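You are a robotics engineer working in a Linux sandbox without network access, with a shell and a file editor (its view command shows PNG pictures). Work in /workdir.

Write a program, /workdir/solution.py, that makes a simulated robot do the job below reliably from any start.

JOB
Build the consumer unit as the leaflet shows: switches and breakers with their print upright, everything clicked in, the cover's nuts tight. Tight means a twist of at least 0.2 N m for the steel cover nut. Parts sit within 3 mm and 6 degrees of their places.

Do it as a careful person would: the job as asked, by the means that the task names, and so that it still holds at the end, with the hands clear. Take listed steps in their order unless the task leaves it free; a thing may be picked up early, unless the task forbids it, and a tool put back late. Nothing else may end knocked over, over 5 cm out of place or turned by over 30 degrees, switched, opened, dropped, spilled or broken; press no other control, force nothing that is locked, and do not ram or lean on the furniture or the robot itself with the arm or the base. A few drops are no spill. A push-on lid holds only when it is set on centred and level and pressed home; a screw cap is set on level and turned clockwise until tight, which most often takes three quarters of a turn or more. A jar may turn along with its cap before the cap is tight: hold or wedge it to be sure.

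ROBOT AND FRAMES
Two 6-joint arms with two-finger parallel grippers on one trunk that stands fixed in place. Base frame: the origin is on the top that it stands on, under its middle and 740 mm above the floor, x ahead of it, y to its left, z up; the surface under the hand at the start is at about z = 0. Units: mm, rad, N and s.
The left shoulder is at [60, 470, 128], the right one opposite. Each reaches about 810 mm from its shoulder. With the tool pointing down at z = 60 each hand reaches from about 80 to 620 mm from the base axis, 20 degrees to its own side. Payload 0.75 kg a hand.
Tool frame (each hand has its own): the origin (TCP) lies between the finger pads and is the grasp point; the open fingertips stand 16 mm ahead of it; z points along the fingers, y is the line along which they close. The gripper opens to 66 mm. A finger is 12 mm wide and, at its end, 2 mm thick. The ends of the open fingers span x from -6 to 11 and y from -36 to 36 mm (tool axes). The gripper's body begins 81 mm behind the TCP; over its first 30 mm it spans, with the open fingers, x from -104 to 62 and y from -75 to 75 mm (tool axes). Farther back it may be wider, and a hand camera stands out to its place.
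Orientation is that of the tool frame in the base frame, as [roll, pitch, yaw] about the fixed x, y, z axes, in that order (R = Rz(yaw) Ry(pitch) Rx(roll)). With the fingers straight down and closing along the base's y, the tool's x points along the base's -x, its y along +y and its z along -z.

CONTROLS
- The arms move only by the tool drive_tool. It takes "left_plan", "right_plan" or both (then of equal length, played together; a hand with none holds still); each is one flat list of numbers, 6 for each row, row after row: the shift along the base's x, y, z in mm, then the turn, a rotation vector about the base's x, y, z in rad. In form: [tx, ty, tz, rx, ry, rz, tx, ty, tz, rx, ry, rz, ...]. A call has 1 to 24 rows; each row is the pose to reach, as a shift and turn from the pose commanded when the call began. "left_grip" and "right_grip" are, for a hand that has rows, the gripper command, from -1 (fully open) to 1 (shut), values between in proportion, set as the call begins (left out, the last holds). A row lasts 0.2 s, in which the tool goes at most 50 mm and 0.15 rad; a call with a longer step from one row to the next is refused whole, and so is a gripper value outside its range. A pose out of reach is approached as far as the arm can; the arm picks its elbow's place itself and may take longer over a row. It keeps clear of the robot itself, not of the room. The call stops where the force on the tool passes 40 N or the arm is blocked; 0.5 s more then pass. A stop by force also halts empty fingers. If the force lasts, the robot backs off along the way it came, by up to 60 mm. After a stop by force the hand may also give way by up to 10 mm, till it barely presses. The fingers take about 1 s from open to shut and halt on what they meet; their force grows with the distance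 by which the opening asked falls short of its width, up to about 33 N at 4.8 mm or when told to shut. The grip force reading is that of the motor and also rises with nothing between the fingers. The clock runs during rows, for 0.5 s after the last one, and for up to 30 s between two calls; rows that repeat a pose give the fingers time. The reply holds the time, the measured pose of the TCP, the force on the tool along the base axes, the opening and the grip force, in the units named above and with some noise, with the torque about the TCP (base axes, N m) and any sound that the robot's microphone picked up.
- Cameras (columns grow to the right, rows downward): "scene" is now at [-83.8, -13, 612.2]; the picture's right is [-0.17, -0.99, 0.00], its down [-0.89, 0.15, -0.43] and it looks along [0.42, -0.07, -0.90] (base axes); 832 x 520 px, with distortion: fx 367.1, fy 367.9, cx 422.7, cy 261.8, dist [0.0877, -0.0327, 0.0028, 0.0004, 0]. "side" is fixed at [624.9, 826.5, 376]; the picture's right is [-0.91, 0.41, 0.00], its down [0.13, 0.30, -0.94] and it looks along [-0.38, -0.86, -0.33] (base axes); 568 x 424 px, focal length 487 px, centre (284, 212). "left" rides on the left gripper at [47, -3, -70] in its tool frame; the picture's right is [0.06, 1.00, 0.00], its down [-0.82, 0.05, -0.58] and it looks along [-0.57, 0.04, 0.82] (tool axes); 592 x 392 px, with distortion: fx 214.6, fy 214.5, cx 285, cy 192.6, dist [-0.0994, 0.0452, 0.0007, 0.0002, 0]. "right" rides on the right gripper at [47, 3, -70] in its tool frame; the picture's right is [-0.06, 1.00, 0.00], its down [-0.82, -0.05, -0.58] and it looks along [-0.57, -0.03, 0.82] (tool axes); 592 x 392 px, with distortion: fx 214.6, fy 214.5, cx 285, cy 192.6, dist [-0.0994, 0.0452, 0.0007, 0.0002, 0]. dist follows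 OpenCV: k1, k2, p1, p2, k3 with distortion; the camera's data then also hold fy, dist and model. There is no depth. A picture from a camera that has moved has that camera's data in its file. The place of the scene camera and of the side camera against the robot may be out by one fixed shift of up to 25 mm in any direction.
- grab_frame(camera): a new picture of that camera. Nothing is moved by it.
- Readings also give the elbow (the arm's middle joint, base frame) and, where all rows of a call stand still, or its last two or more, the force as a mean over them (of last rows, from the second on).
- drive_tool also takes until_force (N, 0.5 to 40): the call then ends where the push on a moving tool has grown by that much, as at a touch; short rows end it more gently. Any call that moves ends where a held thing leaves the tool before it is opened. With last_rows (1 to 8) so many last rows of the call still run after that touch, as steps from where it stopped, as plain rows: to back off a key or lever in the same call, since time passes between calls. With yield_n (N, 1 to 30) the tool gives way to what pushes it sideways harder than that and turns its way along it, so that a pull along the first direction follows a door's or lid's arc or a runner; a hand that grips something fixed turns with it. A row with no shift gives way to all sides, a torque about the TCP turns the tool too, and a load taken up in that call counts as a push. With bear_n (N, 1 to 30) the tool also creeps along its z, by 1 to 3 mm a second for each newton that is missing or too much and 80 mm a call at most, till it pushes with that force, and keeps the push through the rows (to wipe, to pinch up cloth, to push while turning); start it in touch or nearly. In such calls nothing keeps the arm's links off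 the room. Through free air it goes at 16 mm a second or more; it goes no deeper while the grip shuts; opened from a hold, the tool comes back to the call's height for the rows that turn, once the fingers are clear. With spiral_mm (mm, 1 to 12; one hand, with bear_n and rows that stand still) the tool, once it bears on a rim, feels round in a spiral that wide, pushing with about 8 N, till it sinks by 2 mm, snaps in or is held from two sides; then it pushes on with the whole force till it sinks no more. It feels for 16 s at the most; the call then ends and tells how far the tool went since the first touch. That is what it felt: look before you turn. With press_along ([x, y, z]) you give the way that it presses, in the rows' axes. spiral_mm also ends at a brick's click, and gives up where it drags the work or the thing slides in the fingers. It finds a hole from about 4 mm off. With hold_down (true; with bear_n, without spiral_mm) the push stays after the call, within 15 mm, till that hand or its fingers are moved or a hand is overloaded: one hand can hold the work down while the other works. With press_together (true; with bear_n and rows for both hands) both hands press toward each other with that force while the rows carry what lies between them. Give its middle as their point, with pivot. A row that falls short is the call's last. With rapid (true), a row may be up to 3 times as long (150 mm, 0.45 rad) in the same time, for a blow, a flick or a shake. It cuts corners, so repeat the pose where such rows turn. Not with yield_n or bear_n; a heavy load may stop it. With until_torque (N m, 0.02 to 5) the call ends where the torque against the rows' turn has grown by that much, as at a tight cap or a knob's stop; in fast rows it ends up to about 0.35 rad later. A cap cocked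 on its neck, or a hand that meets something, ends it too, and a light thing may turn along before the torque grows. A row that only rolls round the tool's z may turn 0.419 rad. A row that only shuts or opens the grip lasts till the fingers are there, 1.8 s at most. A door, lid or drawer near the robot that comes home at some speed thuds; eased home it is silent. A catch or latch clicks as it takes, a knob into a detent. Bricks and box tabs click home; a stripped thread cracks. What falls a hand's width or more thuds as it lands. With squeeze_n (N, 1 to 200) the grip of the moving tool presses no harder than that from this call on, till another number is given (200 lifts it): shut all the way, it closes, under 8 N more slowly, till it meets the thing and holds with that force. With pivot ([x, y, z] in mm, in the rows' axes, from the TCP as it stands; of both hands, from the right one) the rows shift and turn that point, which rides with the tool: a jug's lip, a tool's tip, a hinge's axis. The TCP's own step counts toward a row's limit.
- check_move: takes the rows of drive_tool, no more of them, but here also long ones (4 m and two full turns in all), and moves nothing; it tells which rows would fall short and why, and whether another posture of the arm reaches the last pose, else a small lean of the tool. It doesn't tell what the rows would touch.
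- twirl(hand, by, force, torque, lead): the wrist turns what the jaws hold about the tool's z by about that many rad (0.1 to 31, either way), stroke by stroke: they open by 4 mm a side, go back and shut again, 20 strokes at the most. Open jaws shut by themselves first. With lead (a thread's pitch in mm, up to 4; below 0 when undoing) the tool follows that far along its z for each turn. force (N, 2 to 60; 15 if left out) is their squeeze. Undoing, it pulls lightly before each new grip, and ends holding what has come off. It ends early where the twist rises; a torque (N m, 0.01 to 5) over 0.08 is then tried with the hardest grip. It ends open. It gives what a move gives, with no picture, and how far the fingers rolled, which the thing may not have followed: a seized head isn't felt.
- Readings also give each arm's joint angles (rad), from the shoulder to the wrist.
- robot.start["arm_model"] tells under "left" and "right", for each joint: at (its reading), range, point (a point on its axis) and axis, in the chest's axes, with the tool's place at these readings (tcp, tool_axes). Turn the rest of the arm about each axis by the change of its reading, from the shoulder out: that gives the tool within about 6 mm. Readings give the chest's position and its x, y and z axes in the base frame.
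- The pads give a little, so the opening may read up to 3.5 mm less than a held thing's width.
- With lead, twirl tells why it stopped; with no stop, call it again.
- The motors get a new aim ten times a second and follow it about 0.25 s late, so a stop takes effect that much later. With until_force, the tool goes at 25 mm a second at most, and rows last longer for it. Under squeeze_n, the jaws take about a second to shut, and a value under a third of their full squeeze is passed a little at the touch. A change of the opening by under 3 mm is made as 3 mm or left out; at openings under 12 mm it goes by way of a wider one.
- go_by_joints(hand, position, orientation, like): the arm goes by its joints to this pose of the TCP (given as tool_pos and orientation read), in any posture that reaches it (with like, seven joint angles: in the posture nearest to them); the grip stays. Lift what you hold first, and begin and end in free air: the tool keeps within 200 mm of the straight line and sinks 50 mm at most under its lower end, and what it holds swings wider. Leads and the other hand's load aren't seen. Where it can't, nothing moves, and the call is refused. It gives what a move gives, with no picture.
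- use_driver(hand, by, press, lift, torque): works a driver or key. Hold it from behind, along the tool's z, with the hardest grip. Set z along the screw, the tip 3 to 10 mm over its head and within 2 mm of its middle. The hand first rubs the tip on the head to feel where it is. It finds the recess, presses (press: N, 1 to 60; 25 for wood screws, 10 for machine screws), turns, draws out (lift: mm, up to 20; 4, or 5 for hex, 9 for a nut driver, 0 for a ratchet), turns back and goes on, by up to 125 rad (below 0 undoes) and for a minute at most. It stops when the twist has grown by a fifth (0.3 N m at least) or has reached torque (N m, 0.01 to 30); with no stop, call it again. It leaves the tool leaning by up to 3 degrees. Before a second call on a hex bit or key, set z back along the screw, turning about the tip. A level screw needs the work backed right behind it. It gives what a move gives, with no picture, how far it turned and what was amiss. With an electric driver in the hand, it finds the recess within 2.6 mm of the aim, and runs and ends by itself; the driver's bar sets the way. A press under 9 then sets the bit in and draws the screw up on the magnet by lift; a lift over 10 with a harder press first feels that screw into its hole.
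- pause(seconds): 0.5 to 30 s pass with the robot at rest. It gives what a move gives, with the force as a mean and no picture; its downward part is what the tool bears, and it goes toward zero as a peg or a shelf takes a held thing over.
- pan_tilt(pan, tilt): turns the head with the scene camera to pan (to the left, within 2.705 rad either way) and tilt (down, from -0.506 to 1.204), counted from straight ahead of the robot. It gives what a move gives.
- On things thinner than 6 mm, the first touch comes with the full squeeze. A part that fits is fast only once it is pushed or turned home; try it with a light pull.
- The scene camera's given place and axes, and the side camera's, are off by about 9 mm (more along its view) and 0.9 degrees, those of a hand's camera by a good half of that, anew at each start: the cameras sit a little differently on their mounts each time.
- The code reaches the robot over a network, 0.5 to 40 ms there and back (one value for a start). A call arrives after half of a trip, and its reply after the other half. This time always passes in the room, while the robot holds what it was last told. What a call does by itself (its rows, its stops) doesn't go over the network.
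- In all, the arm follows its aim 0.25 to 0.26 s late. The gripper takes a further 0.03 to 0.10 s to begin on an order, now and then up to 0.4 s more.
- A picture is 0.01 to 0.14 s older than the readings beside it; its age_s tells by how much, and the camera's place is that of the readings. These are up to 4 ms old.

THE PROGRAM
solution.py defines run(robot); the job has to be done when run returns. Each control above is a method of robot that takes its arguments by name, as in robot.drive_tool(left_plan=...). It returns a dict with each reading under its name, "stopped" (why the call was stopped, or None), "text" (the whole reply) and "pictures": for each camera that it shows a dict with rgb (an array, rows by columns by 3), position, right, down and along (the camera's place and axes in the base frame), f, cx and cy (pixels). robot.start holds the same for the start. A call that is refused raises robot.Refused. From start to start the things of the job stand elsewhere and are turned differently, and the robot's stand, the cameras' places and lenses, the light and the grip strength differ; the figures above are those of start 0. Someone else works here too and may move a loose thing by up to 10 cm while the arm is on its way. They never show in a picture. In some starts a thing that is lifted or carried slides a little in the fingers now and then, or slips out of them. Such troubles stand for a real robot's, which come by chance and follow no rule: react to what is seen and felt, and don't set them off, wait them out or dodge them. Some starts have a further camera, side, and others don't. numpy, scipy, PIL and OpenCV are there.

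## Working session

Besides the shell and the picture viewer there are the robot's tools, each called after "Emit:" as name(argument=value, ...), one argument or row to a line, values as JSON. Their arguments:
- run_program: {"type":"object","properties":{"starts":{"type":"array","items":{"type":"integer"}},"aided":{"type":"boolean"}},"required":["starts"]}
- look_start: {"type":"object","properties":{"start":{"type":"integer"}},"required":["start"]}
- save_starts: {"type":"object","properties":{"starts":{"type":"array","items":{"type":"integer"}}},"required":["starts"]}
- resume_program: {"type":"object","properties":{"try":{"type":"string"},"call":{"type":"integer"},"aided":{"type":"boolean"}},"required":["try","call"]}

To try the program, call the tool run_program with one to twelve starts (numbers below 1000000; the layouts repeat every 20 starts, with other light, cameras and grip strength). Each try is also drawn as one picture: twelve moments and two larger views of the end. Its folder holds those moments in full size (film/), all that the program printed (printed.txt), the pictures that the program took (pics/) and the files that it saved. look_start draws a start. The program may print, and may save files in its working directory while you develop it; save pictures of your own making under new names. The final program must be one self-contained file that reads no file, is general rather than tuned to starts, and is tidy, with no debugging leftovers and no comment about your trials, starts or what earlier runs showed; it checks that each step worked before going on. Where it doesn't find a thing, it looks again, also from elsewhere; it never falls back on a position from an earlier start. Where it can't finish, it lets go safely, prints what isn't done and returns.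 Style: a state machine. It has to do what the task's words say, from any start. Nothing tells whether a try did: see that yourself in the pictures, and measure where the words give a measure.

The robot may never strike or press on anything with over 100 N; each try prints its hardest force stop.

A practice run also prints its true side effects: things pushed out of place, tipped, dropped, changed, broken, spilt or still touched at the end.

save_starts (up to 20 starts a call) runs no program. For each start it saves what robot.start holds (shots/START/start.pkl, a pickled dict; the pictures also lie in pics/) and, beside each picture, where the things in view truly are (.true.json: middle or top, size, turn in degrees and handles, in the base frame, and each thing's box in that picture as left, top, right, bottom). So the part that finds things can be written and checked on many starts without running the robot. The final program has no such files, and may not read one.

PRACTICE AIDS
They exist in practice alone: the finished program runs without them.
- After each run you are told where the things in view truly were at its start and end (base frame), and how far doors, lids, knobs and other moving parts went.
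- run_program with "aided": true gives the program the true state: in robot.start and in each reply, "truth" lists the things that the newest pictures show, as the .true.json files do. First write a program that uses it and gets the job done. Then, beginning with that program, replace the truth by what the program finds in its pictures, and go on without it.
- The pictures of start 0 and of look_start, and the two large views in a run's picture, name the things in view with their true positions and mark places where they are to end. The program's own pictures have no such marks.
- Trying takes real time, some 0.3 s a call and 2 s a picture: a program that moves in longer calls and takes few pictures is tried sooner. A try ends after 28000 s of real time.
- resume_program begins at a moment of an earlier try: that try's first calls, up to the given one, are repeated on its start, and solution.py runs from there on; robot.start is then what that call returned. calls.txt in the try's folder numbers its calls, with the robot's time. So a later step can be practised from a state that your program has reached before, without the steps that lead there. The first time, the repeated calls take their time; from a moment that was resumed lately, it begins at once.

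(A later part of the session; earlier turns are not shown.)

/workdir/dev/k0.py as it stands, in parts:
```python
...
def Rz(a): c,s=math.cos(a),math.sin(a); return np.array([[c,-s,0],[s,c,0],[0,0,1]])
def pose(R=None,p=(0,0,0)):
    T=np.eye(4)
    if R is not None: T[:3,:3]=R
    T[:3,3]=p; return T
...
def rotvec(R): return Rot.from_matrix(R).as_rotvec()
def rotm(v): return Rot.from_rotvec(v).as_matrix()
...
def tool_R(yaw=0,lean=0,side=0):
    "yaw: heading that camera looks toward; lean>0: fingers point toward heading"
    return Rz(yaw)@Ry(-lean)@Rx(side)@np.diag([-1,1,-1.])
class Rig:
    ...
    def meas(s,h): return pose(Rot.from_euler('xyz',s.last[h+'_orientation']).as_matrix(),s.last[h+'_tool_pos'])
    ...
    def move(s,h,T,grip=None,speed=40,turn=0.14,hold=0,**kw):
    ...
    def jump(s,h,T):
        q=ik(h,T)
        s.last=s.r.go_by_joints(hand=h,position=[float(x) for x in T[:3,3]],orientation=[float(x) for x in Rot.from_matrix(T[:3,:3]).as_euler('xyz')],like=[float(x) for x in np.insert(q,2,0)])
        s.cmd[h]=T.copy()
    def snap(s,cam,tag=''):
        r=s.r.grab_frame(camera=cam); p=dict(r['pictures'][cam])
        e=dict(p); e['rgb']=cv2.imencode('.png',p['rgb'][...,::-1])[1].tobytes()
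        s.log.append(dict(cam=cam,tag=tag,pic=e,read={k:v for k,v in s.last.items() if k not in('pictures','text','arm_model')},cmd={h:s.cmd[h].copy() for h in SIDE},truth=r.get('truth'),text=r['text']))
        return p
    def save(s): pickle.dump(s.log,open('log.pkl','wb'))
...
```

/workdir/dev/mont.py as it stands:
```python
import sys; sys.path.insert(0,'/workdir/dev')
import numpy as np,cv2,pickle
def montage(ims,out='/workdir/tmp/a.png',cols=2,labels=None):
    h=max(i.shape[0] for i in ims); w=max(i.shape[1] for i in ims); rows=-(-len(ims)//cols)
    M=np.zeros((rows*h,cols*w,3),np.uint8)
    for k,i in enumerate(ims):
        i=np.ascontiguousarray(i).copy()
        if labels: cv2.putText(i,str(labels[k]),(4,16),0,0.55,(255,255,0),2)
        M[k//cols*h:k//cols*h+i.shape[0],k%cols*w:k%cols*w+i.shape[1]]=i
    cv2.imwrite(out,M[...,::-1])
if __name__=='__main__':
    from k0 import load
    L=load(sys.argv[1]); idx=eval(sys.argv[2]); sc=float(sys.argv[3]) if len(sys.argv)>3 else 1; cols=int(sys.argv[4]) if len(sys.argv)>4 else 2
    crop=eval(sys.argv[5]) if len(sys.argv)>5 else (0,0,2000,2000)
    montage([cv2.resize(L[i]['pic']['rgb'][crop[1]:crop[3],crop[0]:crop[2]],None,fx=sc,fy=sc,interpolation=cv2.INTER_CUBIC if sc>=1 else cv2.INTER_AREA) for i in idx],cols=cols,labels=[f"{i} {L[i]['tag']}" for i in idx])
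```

View /workdir/start0/pics/000_scene.png

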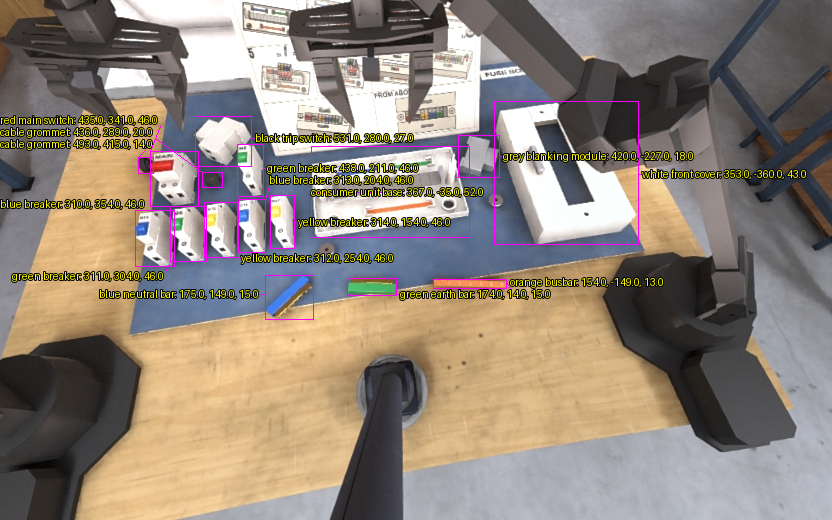

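```bash
cd /workdir; python3 dev/mont.py 003_start4 "[0,2,4,6,8,10,12,14,16]" 1 3; cat solution.py | tail -40; cat runs/003_start4/printed.txt | head -40
```

```text
    return L

def run(robot):
    import os
    n=int(os.getcwd().split('start')[-1])
    np.set_printoptions(precision=2,suppress=True,linewidth=200)
    g=Rig(robot); r=math.radians; rec=[]
    def note(h,tag):
        rec.append((tag,h,g.cmd[h].copy(),g.meas(h),{k:v for k,v in g.last.items() if k not in('pictures','arm_model','truth')}))
    h='right' if n%2 else 'left'; s=SIDE[h]
    o='left' if n%2 else 'right'
    g.jump(o,pose(tool_R(0),[300,-470*s,230]))
    if n in (1,2):
        T=pose(tool_R(r(-90*s),r(20)),[400,-20*s if n==2 else 0,170]); g.jump(h,T); note(h,'jump')
        g.last=robot.pause(seconds=1); note(h,'pause')
        q=ik(h,T)
        for d,k in ((1,10),(-1,20),(1,16)):
            for i in range(k):
                q=q+d*0.004*np.array([1,-1,1,1,1,1]); g.move(h,fk(h,q)); note(h,'step')
            for i in range(2): g.last=robot.pause(seconds=1.5); note(h,'pause')
    elif n==3:
        T=pose(tool_R(r(-90*s),r(20)),[400,0,170]); g.jump(h,T); note(h,'jump')
        for ax in (2,0,1):
            for d,k in ((1,4),(-1,8),(1,6)):
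                for i in range(k):
                    T=T.copy(); T[ax,3]+=d*(4 if ax==2 else 2.5); g.move(h,T); note(h,'step%d'%ax)
    else:
        T=pose(tool_R(r(-90*s),r(15)),[110 if n==4 else 140,30*s,120]); g.jump(h,T); note(h,'jump')
        g.move(h,T,grip=1,hold=4); note(h,'shut')
        T=T.copy(); T[2,3]=35; g.move(h,T); note(h,'down')
        for i in range(22):
            T=T.copy(); T[2,3]-=5; g.move(h,T); note(h,'press')
            if g.last['stopped']: print(g.last['text']); break
        g.last=robot.pause(seconds=1); note(h,'pause')
        T=g.meas(h); T[2,3]=60; g.move(h,T); note(h,'up')
        g.last=robot.drive_tool(**{h+'_plan':[0,0,0,0,0,0]*12},bear_n=20); note(h,'bear'); print(g.last['text'])
        g.last=robot.drive_tool(**{h+'_plan':[0,0,0,0,0,0]*12},bear_n=30); note(h,'bear'); print(g.last['text'])
        g.last=robot.pause(seconds=1); note(h,'pause')
        g.last=robot.drive_tool(**{h+'_plan':[0,0,30,0,0,0]}); note(h,'up')
    pickle.dump(rec,open('rec.pkl','wb'))
/workdir/runs/003_start4 ['.link', 'solution.py', 'printed.txt', 'pics'] True 2
 t 2.2 left pos [305.2 255.3 201.3] err [2.2 3.3 1.3] [ 0.1 -0.2 -0.1] F [-2.2, 2.6, 1.4] w 66.0 0.1 stop None []
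base t 4.2 left pos [361.4  86.1 157.8] err [-1.6  4.1 -2.2] [ 1.1 -0.1 -0.3] F [-7.5, 8.9, -3.0] w 66.0 0.1 stop None []
base t 5.7 left pos [390.6 112.6 119.6] err [-2.4  0.6 -0.4] [ 0.8 -0.3  0.3] F [2.7, -3.3, 2.2] w 66.0 0.1 stop None []
base t 7.1 left pos [389.3  33.3 116.5] err [-3.7  1.3 -3.5] [ 1.2  0.1 -0.3] F [-8.3, 10.8, -2.0] w 66.0 0.1 stop None []
sock t 8.5 left pos [400.1  94.9  58.4] err [ -2.9   2.9 -11.6] [1.9 0.4 0.2] F [8.8, -9.7, -0.5] w 66.0 0.2 stop None []
rail t 9.9 left pos [348.9 102.5  61.2] err [-4.1  0.5 -8.8] [ 1.8  0.3 -0.2] F [7.5, -8.6, -1.6] w 66.0 0.0 stop None []
hole t 11.2 left pos [320.2 113.6  58.7] err [-2.8  1.6 -6.3] [ 1.7  0.1 -0.1] F [6.0, -8.7, -2.2] w 66.0 0.1 stop None []
railside t 13.0 left pos [331.1  74.4  69.1] err [-1.9  2.4 -0.9] [ 0.7 -0.5  0. ] F [1.5, 0.1, 1.1] w 66.0 0.1 stop None []
 t 14.4 left pos [329.7  78.1 114.1] err [ -3.3   6.1 -15.9] [2.2 0.1 0.6] F [1.4, -0.3, -5.1] w 66.0 0.1 stop None []
base t 17.8 left pos [359.4  74.2 125.4] err [-3.6  2.2 -4.6] [0.1 1.  0.2] F [-6.7, 7.5, -0.4] w 66.0 0.0 stop None []
rail t 19.2 left pos [362.4  70.6  66.7] err [-0.6 -1.4  1.7] [-0.4  0.5  0.6] F [0.3, -1.4, 3.2] w 66.0 0.1 stop None []
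rail t 20.9 left pos [360.3  10.8  64.8] err [-2.7 -1.2 -0.2] [-0.3  0.6 -0. ] F [1.3, -1.1, 4.5] w 66.0 0.1 stop None []
 t 22.5 left pos [361.9  72.2 114.4] err [ -1.1   0.2 -15.6] [ 1.   1.8 -0.6] F [1.0, -0.8, -5.1] w 66.0 0.2 stop None []
base t 24.7 left pos [344.6 114.8 122.1] err [ 1.6  2.8 -7.9] [0.6 1.7 0.7] F [7.2, -7.9, -0.4] w 66.0 0.2 stop None []
base t 28.1 left pos [342.8 115.3 120.7] err [-0.2  3.3 -9.3] [ 1.   0.5 -0.3] F [1.9, -2.1, -2.4] w 66.0 0.0 stop None []
base t 31.6 left pos [341.7 116.1 125.1] err [-1.3  4.1 -4.9] [ 1.8  0.4 -0.2] F [-4.1, 5.8, -3.0] w 66.0 0.0 stop None []
base t 33.8 left pos [340.5 115.  126.8] err [-2.5  3.  -3.2] [ 2.1  1.  -0.2] F [-2.1, 5.0, -0.8] w 66.0 0.0 stop None []
post t 35.2 left pos [341.3 114.5  71.9] err [-1.7  2.5  1.9] [ 1.4  0.5 -0.3] F [0.9, -0.8, 4.1] w 66.0 0.0 stop None []
 t 36.6 left pos [339.1 117.3 115.3] err [ -3.9   5.3 -14.7] [ 3.   1.8 -0.1] F [-0.1, -0.3, -4.7] w 66.0 0.0 stop None []
```

View /workdir/tmp/a.png

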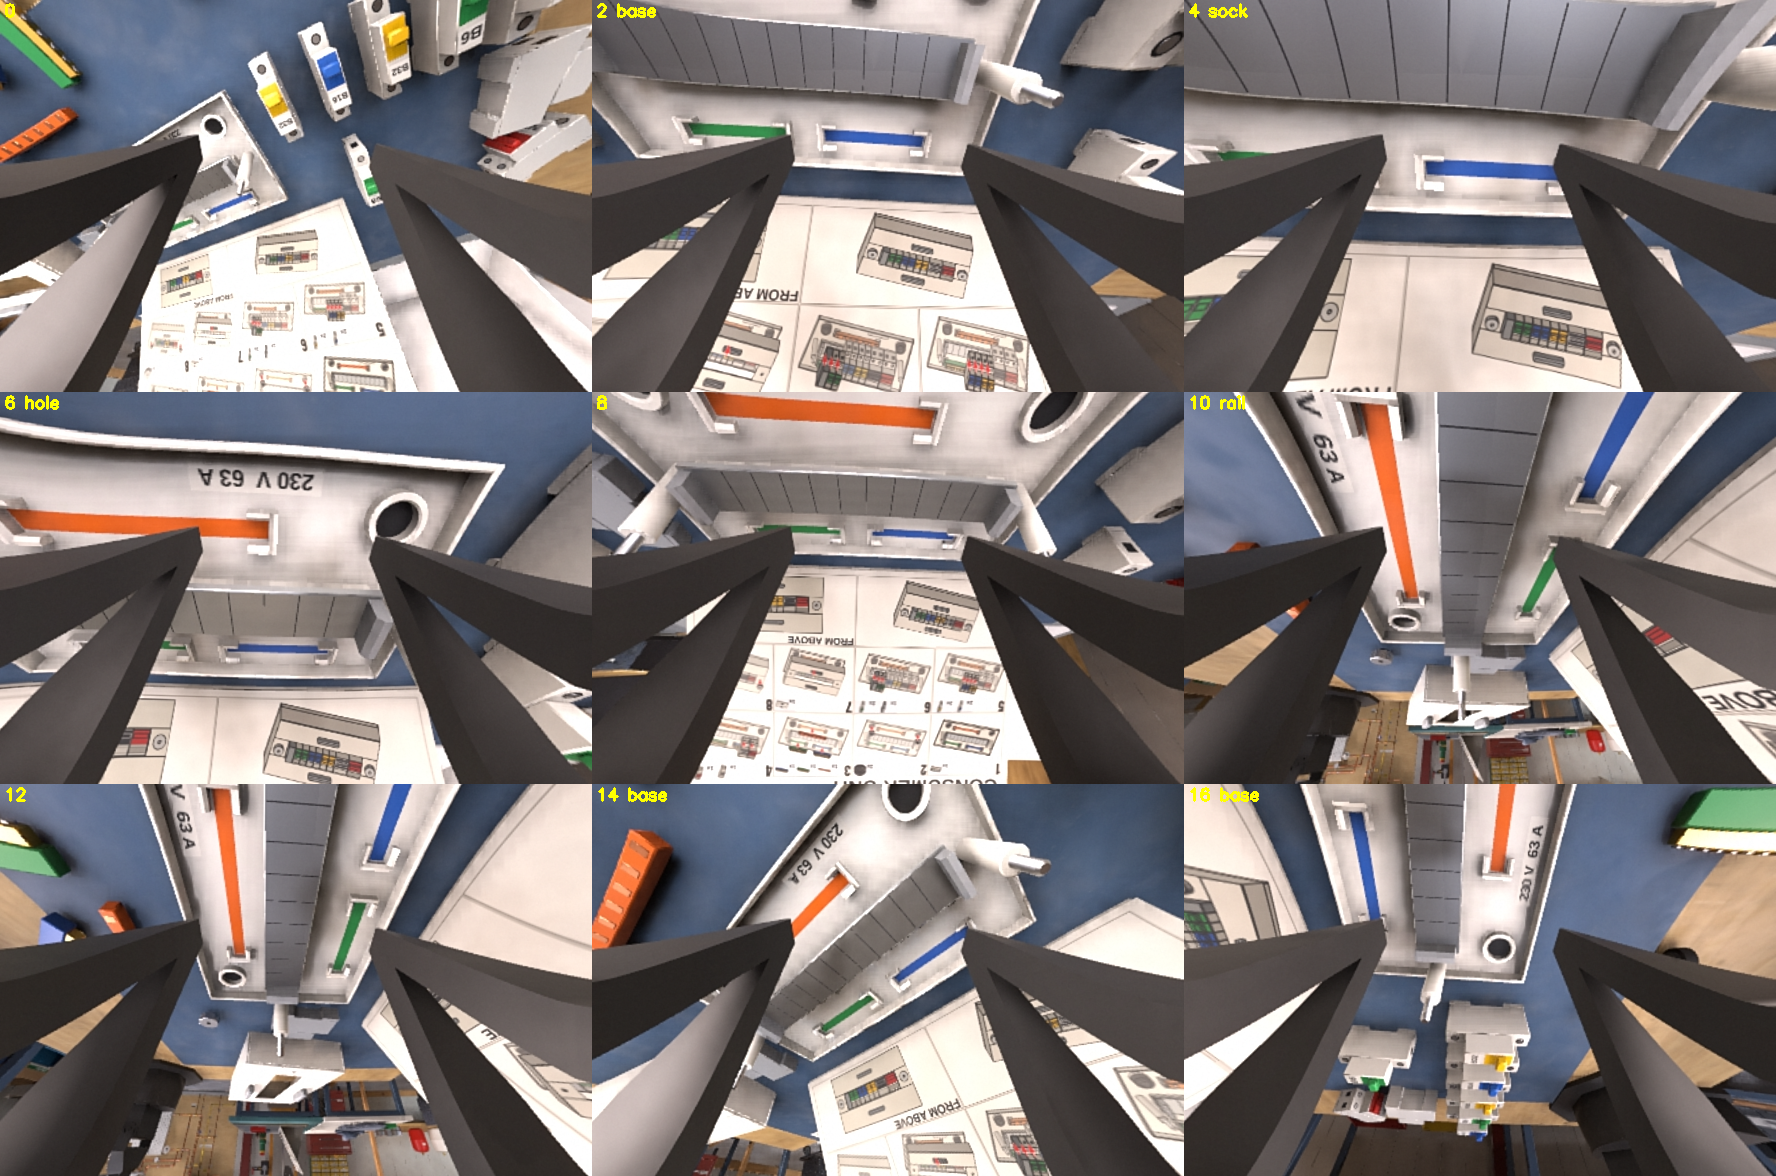

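```bash
cd /workdir; sed -n '/--- start 4$/,/--- start 5$/p' tmp/truth.txt; sed -n '/--- start 7$/,/--- start 9$/p' tmp/truth.txt; python3 - <<'E'
import json,glob
print(open(glob.glob('shots/4/pics/*scene.true.json')[0]).read()[:1500])
E
grep -E "start|base" tmp/truth.txt | paste - - | awk '{print $3,$7,$8,$13}' | tr '\n' ';'
```

```text
--- start 4
   black trip switch [422.0, 482.0, 27.0] [35.0, 82.0, 74.0] 87.0 90 [9.0, 44.0] 
   blue breaker [316.0, 292.0, 46.0] [17.0, 82.0, 74.0] -91.0 0 [9.0, 83.0] 
   blue breaker [318.0, 442.0, 46.0] [17.0, 82.0, 74.0] -91.0 0 [9.0, 83.0] 
   blue neutral bar [151.0, -21.0, 14.0] [80.0, 12.0, 25.0] 44.0 82 [0.0, 27.0] 
   cable grommet [137.0, 165.0, 14.0] [28.0, 28.0, 21.0] -83.0 90 [-6.0, 33.0] 
   cable grommet [190.0, 225.0, 20.0] [28.0, 28.0, 21.0] 33.0 0 [9.0, 30.0] 
   consumer unit base [363.0, 52.0, 52.0] [280.0, 160.0, 85.0] -91.0 0 [9.0, 94.0] 
   green breaker [318.0, 392.0, 46.0] [17.0, 82.0, 74.0] -91.0 0 [9.0, 83.0] 
   green breaker [441.0, 296.0, 46.0] [17.0, 82.0, 74.0] -91.0 0 [9.0, 83.0] 
   green earth bar [168.0, 63.0, 15.0] [80.0, 12.0, 25.0] 175.0 90 [9.0, 21.0] 
   grey blanking module [393.0, -150.0, 18.0] [17.0, 82.0, 66.0] -110.0 90 [9.0, 26.0] 
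   orange busbar [222.0, -36.0, 16.0] [124.0, 12.0, 14.0] -91.0 0 [9.0, 23.0] 
   red main switch [505.0, 491.0, 25.0] [35.0, 82.0, 74.0] 89.0 86 [0.0, 51.0] 
   white front cover [360.0, -348.0, 43.0] [280.0, 160.0, 68.0] -104.0 0 [9.0, 77.0] 
   yellow breaker [316.0, 242.0, 46.0] [17.0, 82.0, 74.0] -91.0 0 [9.0, 83.0] 
   yellow breaker [317.0, 342.0, 46.0] [17.0, 82.0, 74.0] -91.0 0 [9.0, 83.0] 
--- start 5
--- start 7
   black trip switch [481.0, 333.0, 46.0] [35.0, 82.0, 74.0] -90.0 0 [9.0, 83.0] 
   blue breaker [356.0, 417.0, 46.0] [17.0, 82.0, 74.0] -90.0 0 [9.0, 83.0] 
   blue breaker [357.0, 267.0, 46.0] [17.0, 82.0, 74.0] -90.0 0 [9.0, 83.0] 
   blue neutral bar [263.0, 356.0, 15.0] [80.0, 12.0, 25.0] -97.0 90 [9.0, 21.0] 
   cable grommet [206.0, 94.0, 20.0] [28.0, 28.0, 21.0] 97.0 0 [9.0, 30.0] 
   cable grommet [260.0, 53.0, 20.0] [28.0, 28.0, 21.0] 117.0 0 [9.0, 30.0] 
   consumer unit base [409.0, 27.0, 52.0] [280.0, 160.0, 85.0] -90.0 0 [9.0, 94.0] 
   green breaker [356.0, 367.0, 46.0] [17.0, 82.0, 74.0] -90.0 0 [9.0, 83.0] 
   green breaker [482.0, 273.0, 46.0] [17.0, 82.0, 74.0] -90.0 0 [9.0, 83.0] 
   green earth bar [229.0, -24.0, 15.0] [80.0, 12.0, 25.0] -86.0 90 [9.0, 21.0] 
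   grey blanking module [500.0, -222.0, 18.0] [17.0, 82.0, 66.0] 26.0 90 [9.0, 26.0] 
   orange busbar [269.0, -64.0, 16.0] [124.0, 12.0, 14.0] -90.0 0 [9.0, 23.0] 
   red main switch [567.0, 408.0, 27.0] [35.0, 82.0, 74.0] 101.0 90 [9.0, 44.0] 
   white front cover [305.0, -345.0, 43.0] [280.0, 160.0, 68.0] 165.0 0 [9.0, 77.0] 
   yellow breaker [356.0, 317.0, 46.0] [17.0, 82.0, 74.0] -90.0 0 [9.0, 83.0] 
   yellow breaker [357.0, 217.0, 46.0] [17.0, 82.0, 74.0] -90.0 0 [9.0, 83.0] 
--- start 8
   black trip switch [487.0, 274.0, 46.0] [35.0, 82.0, 74.0] -92.0 0 [9.0, 83.0] 
   blue breaker [360.0, 213.0, 46.0] [17.0, 82.0, 74.0] -92.0 0 [9.0, 83.0] 
   blue breaker [365.0, 363.0, 46.0] [17.0, 82.0, 74.0] -92.0 0 [9.0, 83.0] 
   blue neutral bar [236.0, 143.0, 15.0] [80.0, 12.0, 25.0] 68.0 90 [9.0, 21.0] 
   cable grommet [183.0, 357.0, 14.0] [28.0, 28.0, 21.0] 95.0 90 [-2.0, 30.0] 
   cable grommet [566.0, 355.0, 20.0] [28.0, 28.0, 21.0] 63.0 0 [9.0, 30.0] 
   consumer unit base [402.0, -28.0, 52.0] [280.0, 160.0, 85.0] -92.0 0 [9.0, 94.0] 
   green breaker [363.0, 313.0, 46.0] [17.0, 82.0, 74.0] -92.0 0 [9.0, 83.0] 
   green breaker [485.0, 214.0, 46.0] [17.0, 82.0, 74.0] -92.0 0 [9.0, 83.0] 
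   green earth bar [295.0, -30.0, 15.0] [80.0, 12.0, 25.0] -92.0 90 [9.0, 21.0] 
   grey blanking module [395.0, -213.0, 42.0] [17.0, 82.0, 66.0] -92.0 0 [9.0, 75.0] 
   orange busbar [203.0, -25.0, 16.0] [124.0, 12.0, 14.0] 71.0 0 [9.0, 23.0] 
   red main switch [471.0, 347.0, 27.0] [35.0, 82.0, 74.0] 99.0 90 [9.0, 44.0] 
   white front cover [336.0, -395.0, 43.0] [280.0, 160.0, 68.0] 12.0 0 [9.0, 77.0] 
   yellow breaker [358.0, 163.0, 46.0] [17.0, 82.0, 74.0] -92.0 0 [9.0, 83.0] 
   yellow breaker [362.0, 263.0, 46.0] [17.0, 82.0, 74.0] -92.0 0 [9.0, 83.0] 
--- start 9
{"time_s": 0.0, "things": [{"name": "consumer unit base", "centre": [363.0, 52.0, 52.0], "size": [280.0, 160.0, 85.0], "yaw": -91.0, "tilt": 0, "foot_top_z": [9.0, 94.0], "box": [298, 211, 428, 282]}, {"name": "orange busbar", "centre": [222.0, -36.0, 16.0], "size": [124.0, 12.0, 14.0], "yaw": -91.0, "tilt": 0, "foot_top_z": [9.0, 23.0], "box": [379, 287, 438, 302]}, {"name": "white front cover", "centre": [360.0, -348.0, 43.0], "size": [280.0, 160.0, 68.0], "yaw": -104.0, "tilt": 0, "foot_top_z": [9.0, 77.0], "box": [471, 185, 607, 262]}, {"name": "cable grommet", "centre": [190.0, 225.0, 20.0], "size": [28.0, 28.0, 21.0], "yaw": 33.0, "tilt": 0, "foot_top_z": [9.0, 30.0], "box": [269, 317, 287, 333]}, {"name": "cable grommet", "centre": [137.0, 165.0, 14.0], "size": [28.0, 28.0, 21.0], "yaw": -83.0, "tilt": 90, "foot_top_z": [-6.0, 33.0], "box": [301, 341, 318, 355]}, {"name": "blue neutral bar", "centre": [151.0, -21.0, 14.0], "size": [80.0, 12.0, 25.0], "yaw": 44.0, "tilt": 82, "foot_top_z": [0.0, 27.0], "box": [386, 311, 423, 346]}, {"name": "green earth bar", "centre": [168.0, 63.0, 15.0], "size": [80.0, 12.0, 25.0], "yaw": 175.0, "tilt": 90, "foot_top_z": [9.0, 21.0], "box": [354, 305, 370, 346]},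 {"name": "red main switch", "centre": [505.0, 491.0, 25.0], "size": [35.0, 82.0, 74.0], "yaw": 89.0, "tilt": 86, "foot_top_z": [0.0, 51.0], "box": [142, 192, 194, 230]}, {"name": "black trip switch", "centre": [422.0, 482.0, 27.0], "size": [35.0, 82.0, 74.0], "yaw": 87.0, "ti
0 [367.0, -35.0, -89.0;1 [409.0, -60.0, -91.0;2 [409.0, -53.0, -91.0;3 [419.0, -64.0, -91.0;4 [363.0, 52.0, -91.0;5 [390.0, -67.0, -88.0;6 [405.0, -58.0, -90.0;7 [409.0, 27.0, -90.0;8 [402.0, -28.0, -92.0;9 [424.0, -55.0, -90.0;10 [413.0, 50.0, -90.0;11 [404.0, -52.0, 78.0;12 [417.0, 63.0, -91.0;13 [412.0, -82.0, -89.0;14 [403.0, -15.0, -90.0;15 [406.0, -87.0, -88.0;16 [396.0, -42.0, -91.0;17 [422.0, 9.0, -90.0;18 [408.0, -60.0, -92.0;19 [416.0, -66.0, -90.0;
```

```bash
cd /workdir; cat > dev/k1.py <<'E'

r=math.radians
class Rig2(Rig):
    def __init__(s,robot):
        super().__init__(robot); s.known={}
    def upd(s):
        if s.last.get('truth'): s.truth=s.last['truth']
    def near(s,name,p):
        c=[t for t in (s.last.get('truth') or s.truth) if name in t['name']]
        if not c: return None
        return min(c,key=lambda t:np.linalg.norm(np.array(t['centre'])[:2]-np.array(p)[:2]))
    def rep(s,h,tag,name=None):
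        M=s.meas(h); C=s.cmd[h]; t=s.near(name,M[:3,3]) if name else None; b=s.near('base',M[:3,3])
        snd=[l for l in s.last['text'].split('\n') if 'sound' in l or 'hear' in l or 'click' in l]
        print(tag,'t%.0f'%s.last['t'],'pos',M[:3,3].round(1),'err',(M[:3,3]-C[:3,3]).round(1),'F',s.last[h+'_force'],'w',s.last[h+'_gripper_width'],s.last[h+'_grasp_force'],s.last['stopped'] or '',snd or '',
              (t['centre'],t['yaw'],t['tilt']) if t else '',(b['centre'][:2],b['yaw']) if b else '')
    def settle(s,h,T,n=2,grip=None):
        s.move(h,T,grip=grip)
        for i in range(n):
            M=s.meas(h); C=s.cmd[h]; d=T[:3,3]-M[:3,3]; v=rotvec(T[:3,:3]@M[:3,:3].T)
            s.move(h,pose(rotm(v)@C[:3,:3],C[:3,3]+d))
    def by(s,h,d,**kw):
        T=s.cmd[h].copy(); T[:3,3]+=d; return s.move(h,T,**kw)
    def grip(s,h,g,**kw):
        return s.move(h,s.cmd[h],grip=g,hold=3,**kw)
    def servo(s,h,name,want,yaw=None,n=4,period=360):
        for i in range(n):
            t=s.near(name,s.meas(h)[:3,3]); d=np.array(want)-t['centre']; C=s.cmd[h]
            a=0 if yaw is None else r((yaw-t['yaw']+period/2)%period-period/2)
            if np.abs(d).max()<0.9 and abs(a)<r(1.1): break
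            s.move(h,pose(Rz(a)@C[:3,:3],C[:3,3]+d)); s.rep(h,' servo',name)
def basepose(g):
    b=g.near('base',(0,0)); return pose(Rz(r(b['yaw'])),[*b['centre'][:2],9]),b['yaw']
def at(B,p): return B[:3,:3]@np.array(p,float)+B[:3,3]
E
cat dev/k0.py dev/k1.py > solution.py; cat >> solution.py <<'E'
def run(robot):
    import os
    n=int(os.getcwd().split('start')[-1])
    np.set_printoptions(precision=1,suppress=True,linewidth=200)
    g=Rig2(robot)
    try: exp(robot,g,n)
    finally: g.save()
def press(g,h,name,steps=12,dz=3):
    for i in range(steps):
        g.by(h,[0,0,-dz]); g.rep(h,' press',name)
        if g.last['stopped'] or 'click' in g.last['text']: print(g.last['text'][-300:]); break
def exp(robot,g,n):
    B,yaw=basepose(g)
    g.jump('left',pose(tool_R(0),[300,470,230])); g.jump('right',pose(tool_R(0),[300,-470,230]))
    g.last=robot.pan_tilt(pan=0,tilt=1.0); g.snap('scene')
    if n%20==4:
        h='left'
        for name,p,x,off in (('yellow',(316,242),-18,(0,0)),('blue breaker',(316,292),0,(1.5,1.5))):
            t=g.near(name,p); c=np.array(t['centre']); R=tool_R(r(yaw),r(0 if n==4 else 20))
            g.jump(h,pose(R,c+[0,0,110])); g.snap(h,'above'); g.rep(h,'above',name)
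            g.settle(h,pose(R,c+[0,0,55]),1); g.snap(h,'above')
            g.settle(h,pose(R,c+[0,0,24]),1); g.snap(h,'around'); g.rep(h,'around',name)
            g.grip(h,1); g.rep(h,'shut',name); g.snap(h,'shut')
            g.by(h,[0,0,110]); g.rep(h,'lift',name); g.snap(h,'lift')
            w=at(B,(x+off[0],off[1],37))
            g.move(h,pose(R,w+[0,0,120])); g.snap(h,'over');g.snap('scene')
            g.servo(h,name,w+[0,0,50],yaw,2); g.servo(h,name,w+[0,0,24],yaw); g.snap(h,'low')
            press(g,h,name,16); g.snap(h,'pressed')
            T=g.meas(h); g.move(h,T); g.rep(h,'relax',name)
            for i in range(3): g.by(h,[0,0,5]); g.rep(h,'pull',name)
            g.move(h,g.meas(h)); g.grip(h,-1); g.rep(h,'open',name); g.by(h,[0,0,90]); g.rep(h,'up',name); g.snap(h,'up')
    if n==7:
        h='left'; name='grommet'
        c=np.array(g.near(name,(206,94))['centre']); R=tool_R(r(-60),0)
        g.jump(h,pose(R,c+[0,0,110])); g.settle(h,pose(R,c+[0,0,40]),1); g.snap(h,'above')
        g.settle(h,pose(R,c+[0,0,6]),2); g.snap(h,'around'); g.rep(h,'around',name)
        g.grip(h,1); g.rep(h,'shut',name); g.snap(h,'shut')
        g.by(h,[0,0,110]); g.rep(h,'lift',name); g.snap(h,'lift')
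        w=at(B,(-110,-55,10.5)); g.move(h,pose(R,w+[0,0,110])); g.snap(h,'over'); g.snap('scene')
        g.servo(h,name,w+[0,0,40],None,2); g.servo(h,name,w+[0,0,20]); g.snap(h,'low')
        press(g,h,name,16); g.snap(h,'pressed')
        g.move(h,g.meas(h)); g.rep(h,'relax',name)
        for i in range(3): g.by(h,[0,0,5]); g.rep(h,'pull',name)
        g.move(h,g.meas(h)); g.grip(h,-.5); g.rep(h,'open',name); g.by(h,[0,0,90]); g.rep(h,'up',name); g.snap(h,'up')
        g.jump(h,pose(tool_R(0),[300,470,230]))
        h='right'; name='busbar'
        c=np.array(g.near(name,(0,0))['centre']); R=tool_R(r(90),0)
        g.jump(h,pose(R,c+[0,0,110])); g.settle(h,pose(R,c+[0,0,40]),1,grip=-.3); g.snap(h,'above')
        g.settle(h,pose(R,c+[0,0,10]),2); g.snap(h,'around'); g.rep(h,'around',name)
        g.grip(h,1); g.rep(h,'shut',name); g.snap(h,'shut')
        g.by(h,[0,0,110]); g.rep(h,'lift',name); g.snap(h,'lift')
        w=at(B,(18,-54,7)); g.move(h,pose(R,w+[0,0,110])); g.snap(h,'over'); g.snap('scene')
        g.servo(h,name,w+[0,0,40],yaw,2,180); g.servo(h,name,w+[0,0,20],yaw,4,180); g.snap(h,'low')
        press(g,h,name,16); g.snap(h,'pressed')
        g.move(h,g.meas(h)); g.rep(h,'relax',name)
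        for i in range(3): g.by(h,[0,0,5]); g.rep(h,'pull',name)
        g.move(h,g.meas(h)); g.grip(h,0); g.rep(h,'open',name); g.by(h,[0,0,90]); g.rep(h,'up',name); g.snap(h,'up')
    if n==8:
        h='right'; name='cover'; t=g.near(name,(0,0)); C=pose(Rz(r(t['yaw'])),[*t['centre'][:2],9])
        c=at(C,(0,-52,64)); R=tool_R(r(t['yaw']),0)
        g.jump(h,pose(R,c+[0,0,110])); g.snap(h,'above'); g.settle(h,pose(R,c+[0,0,40]),1,grip=-.3); g.snap(h,'above')
        g.settle(h,pose(R,c+[0,0,4]),2); g.snap(h,'around'); g.rep(h,'around',name)
        g.grip(h,1); g.rep(h,'shut',name); g.snap(h,'shut')
        for i in range(3): g.by(h,[0,0,12]); g.rep(h,'lift',name)
        g.by(h,[0,0,100]); g.rep(h,'lift',name); g.snap(h,'lift'); g.snap('scene'); g.snap('side')
        g.last=robot.pause(seconds=2); g.rep(h,'pause',name)
        w=at(B,(0,0,34)); R=tool_R(r(yaw+180),0)
        g.move(h,pose(R,at(B,(0,52,190)))); g.rep(h,'over',name); g.snap(h,'over'); g.snap('scene'); g.snap('side')
        g.servo(h,name,w+[0,0,100],yaw,4,180); g.snap(h,'low')
        for i in range(10):
            g.by(h,[0,0,-10]); g.rep(h,' down',name)
            if g.last['stopped']: break
        g.snap(h,'down'); g.snap('scene'); g.snap('side')
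        g.move(h,g.meas(h)); g.grip(h,0); g.rep(h,'open',name); g.by(h,[0,0,90]); g.rep(h,'up',name); g.snap(h,'up')
    g.snap('scene'); g.snap('side')
E
```

```text
(no output)
```

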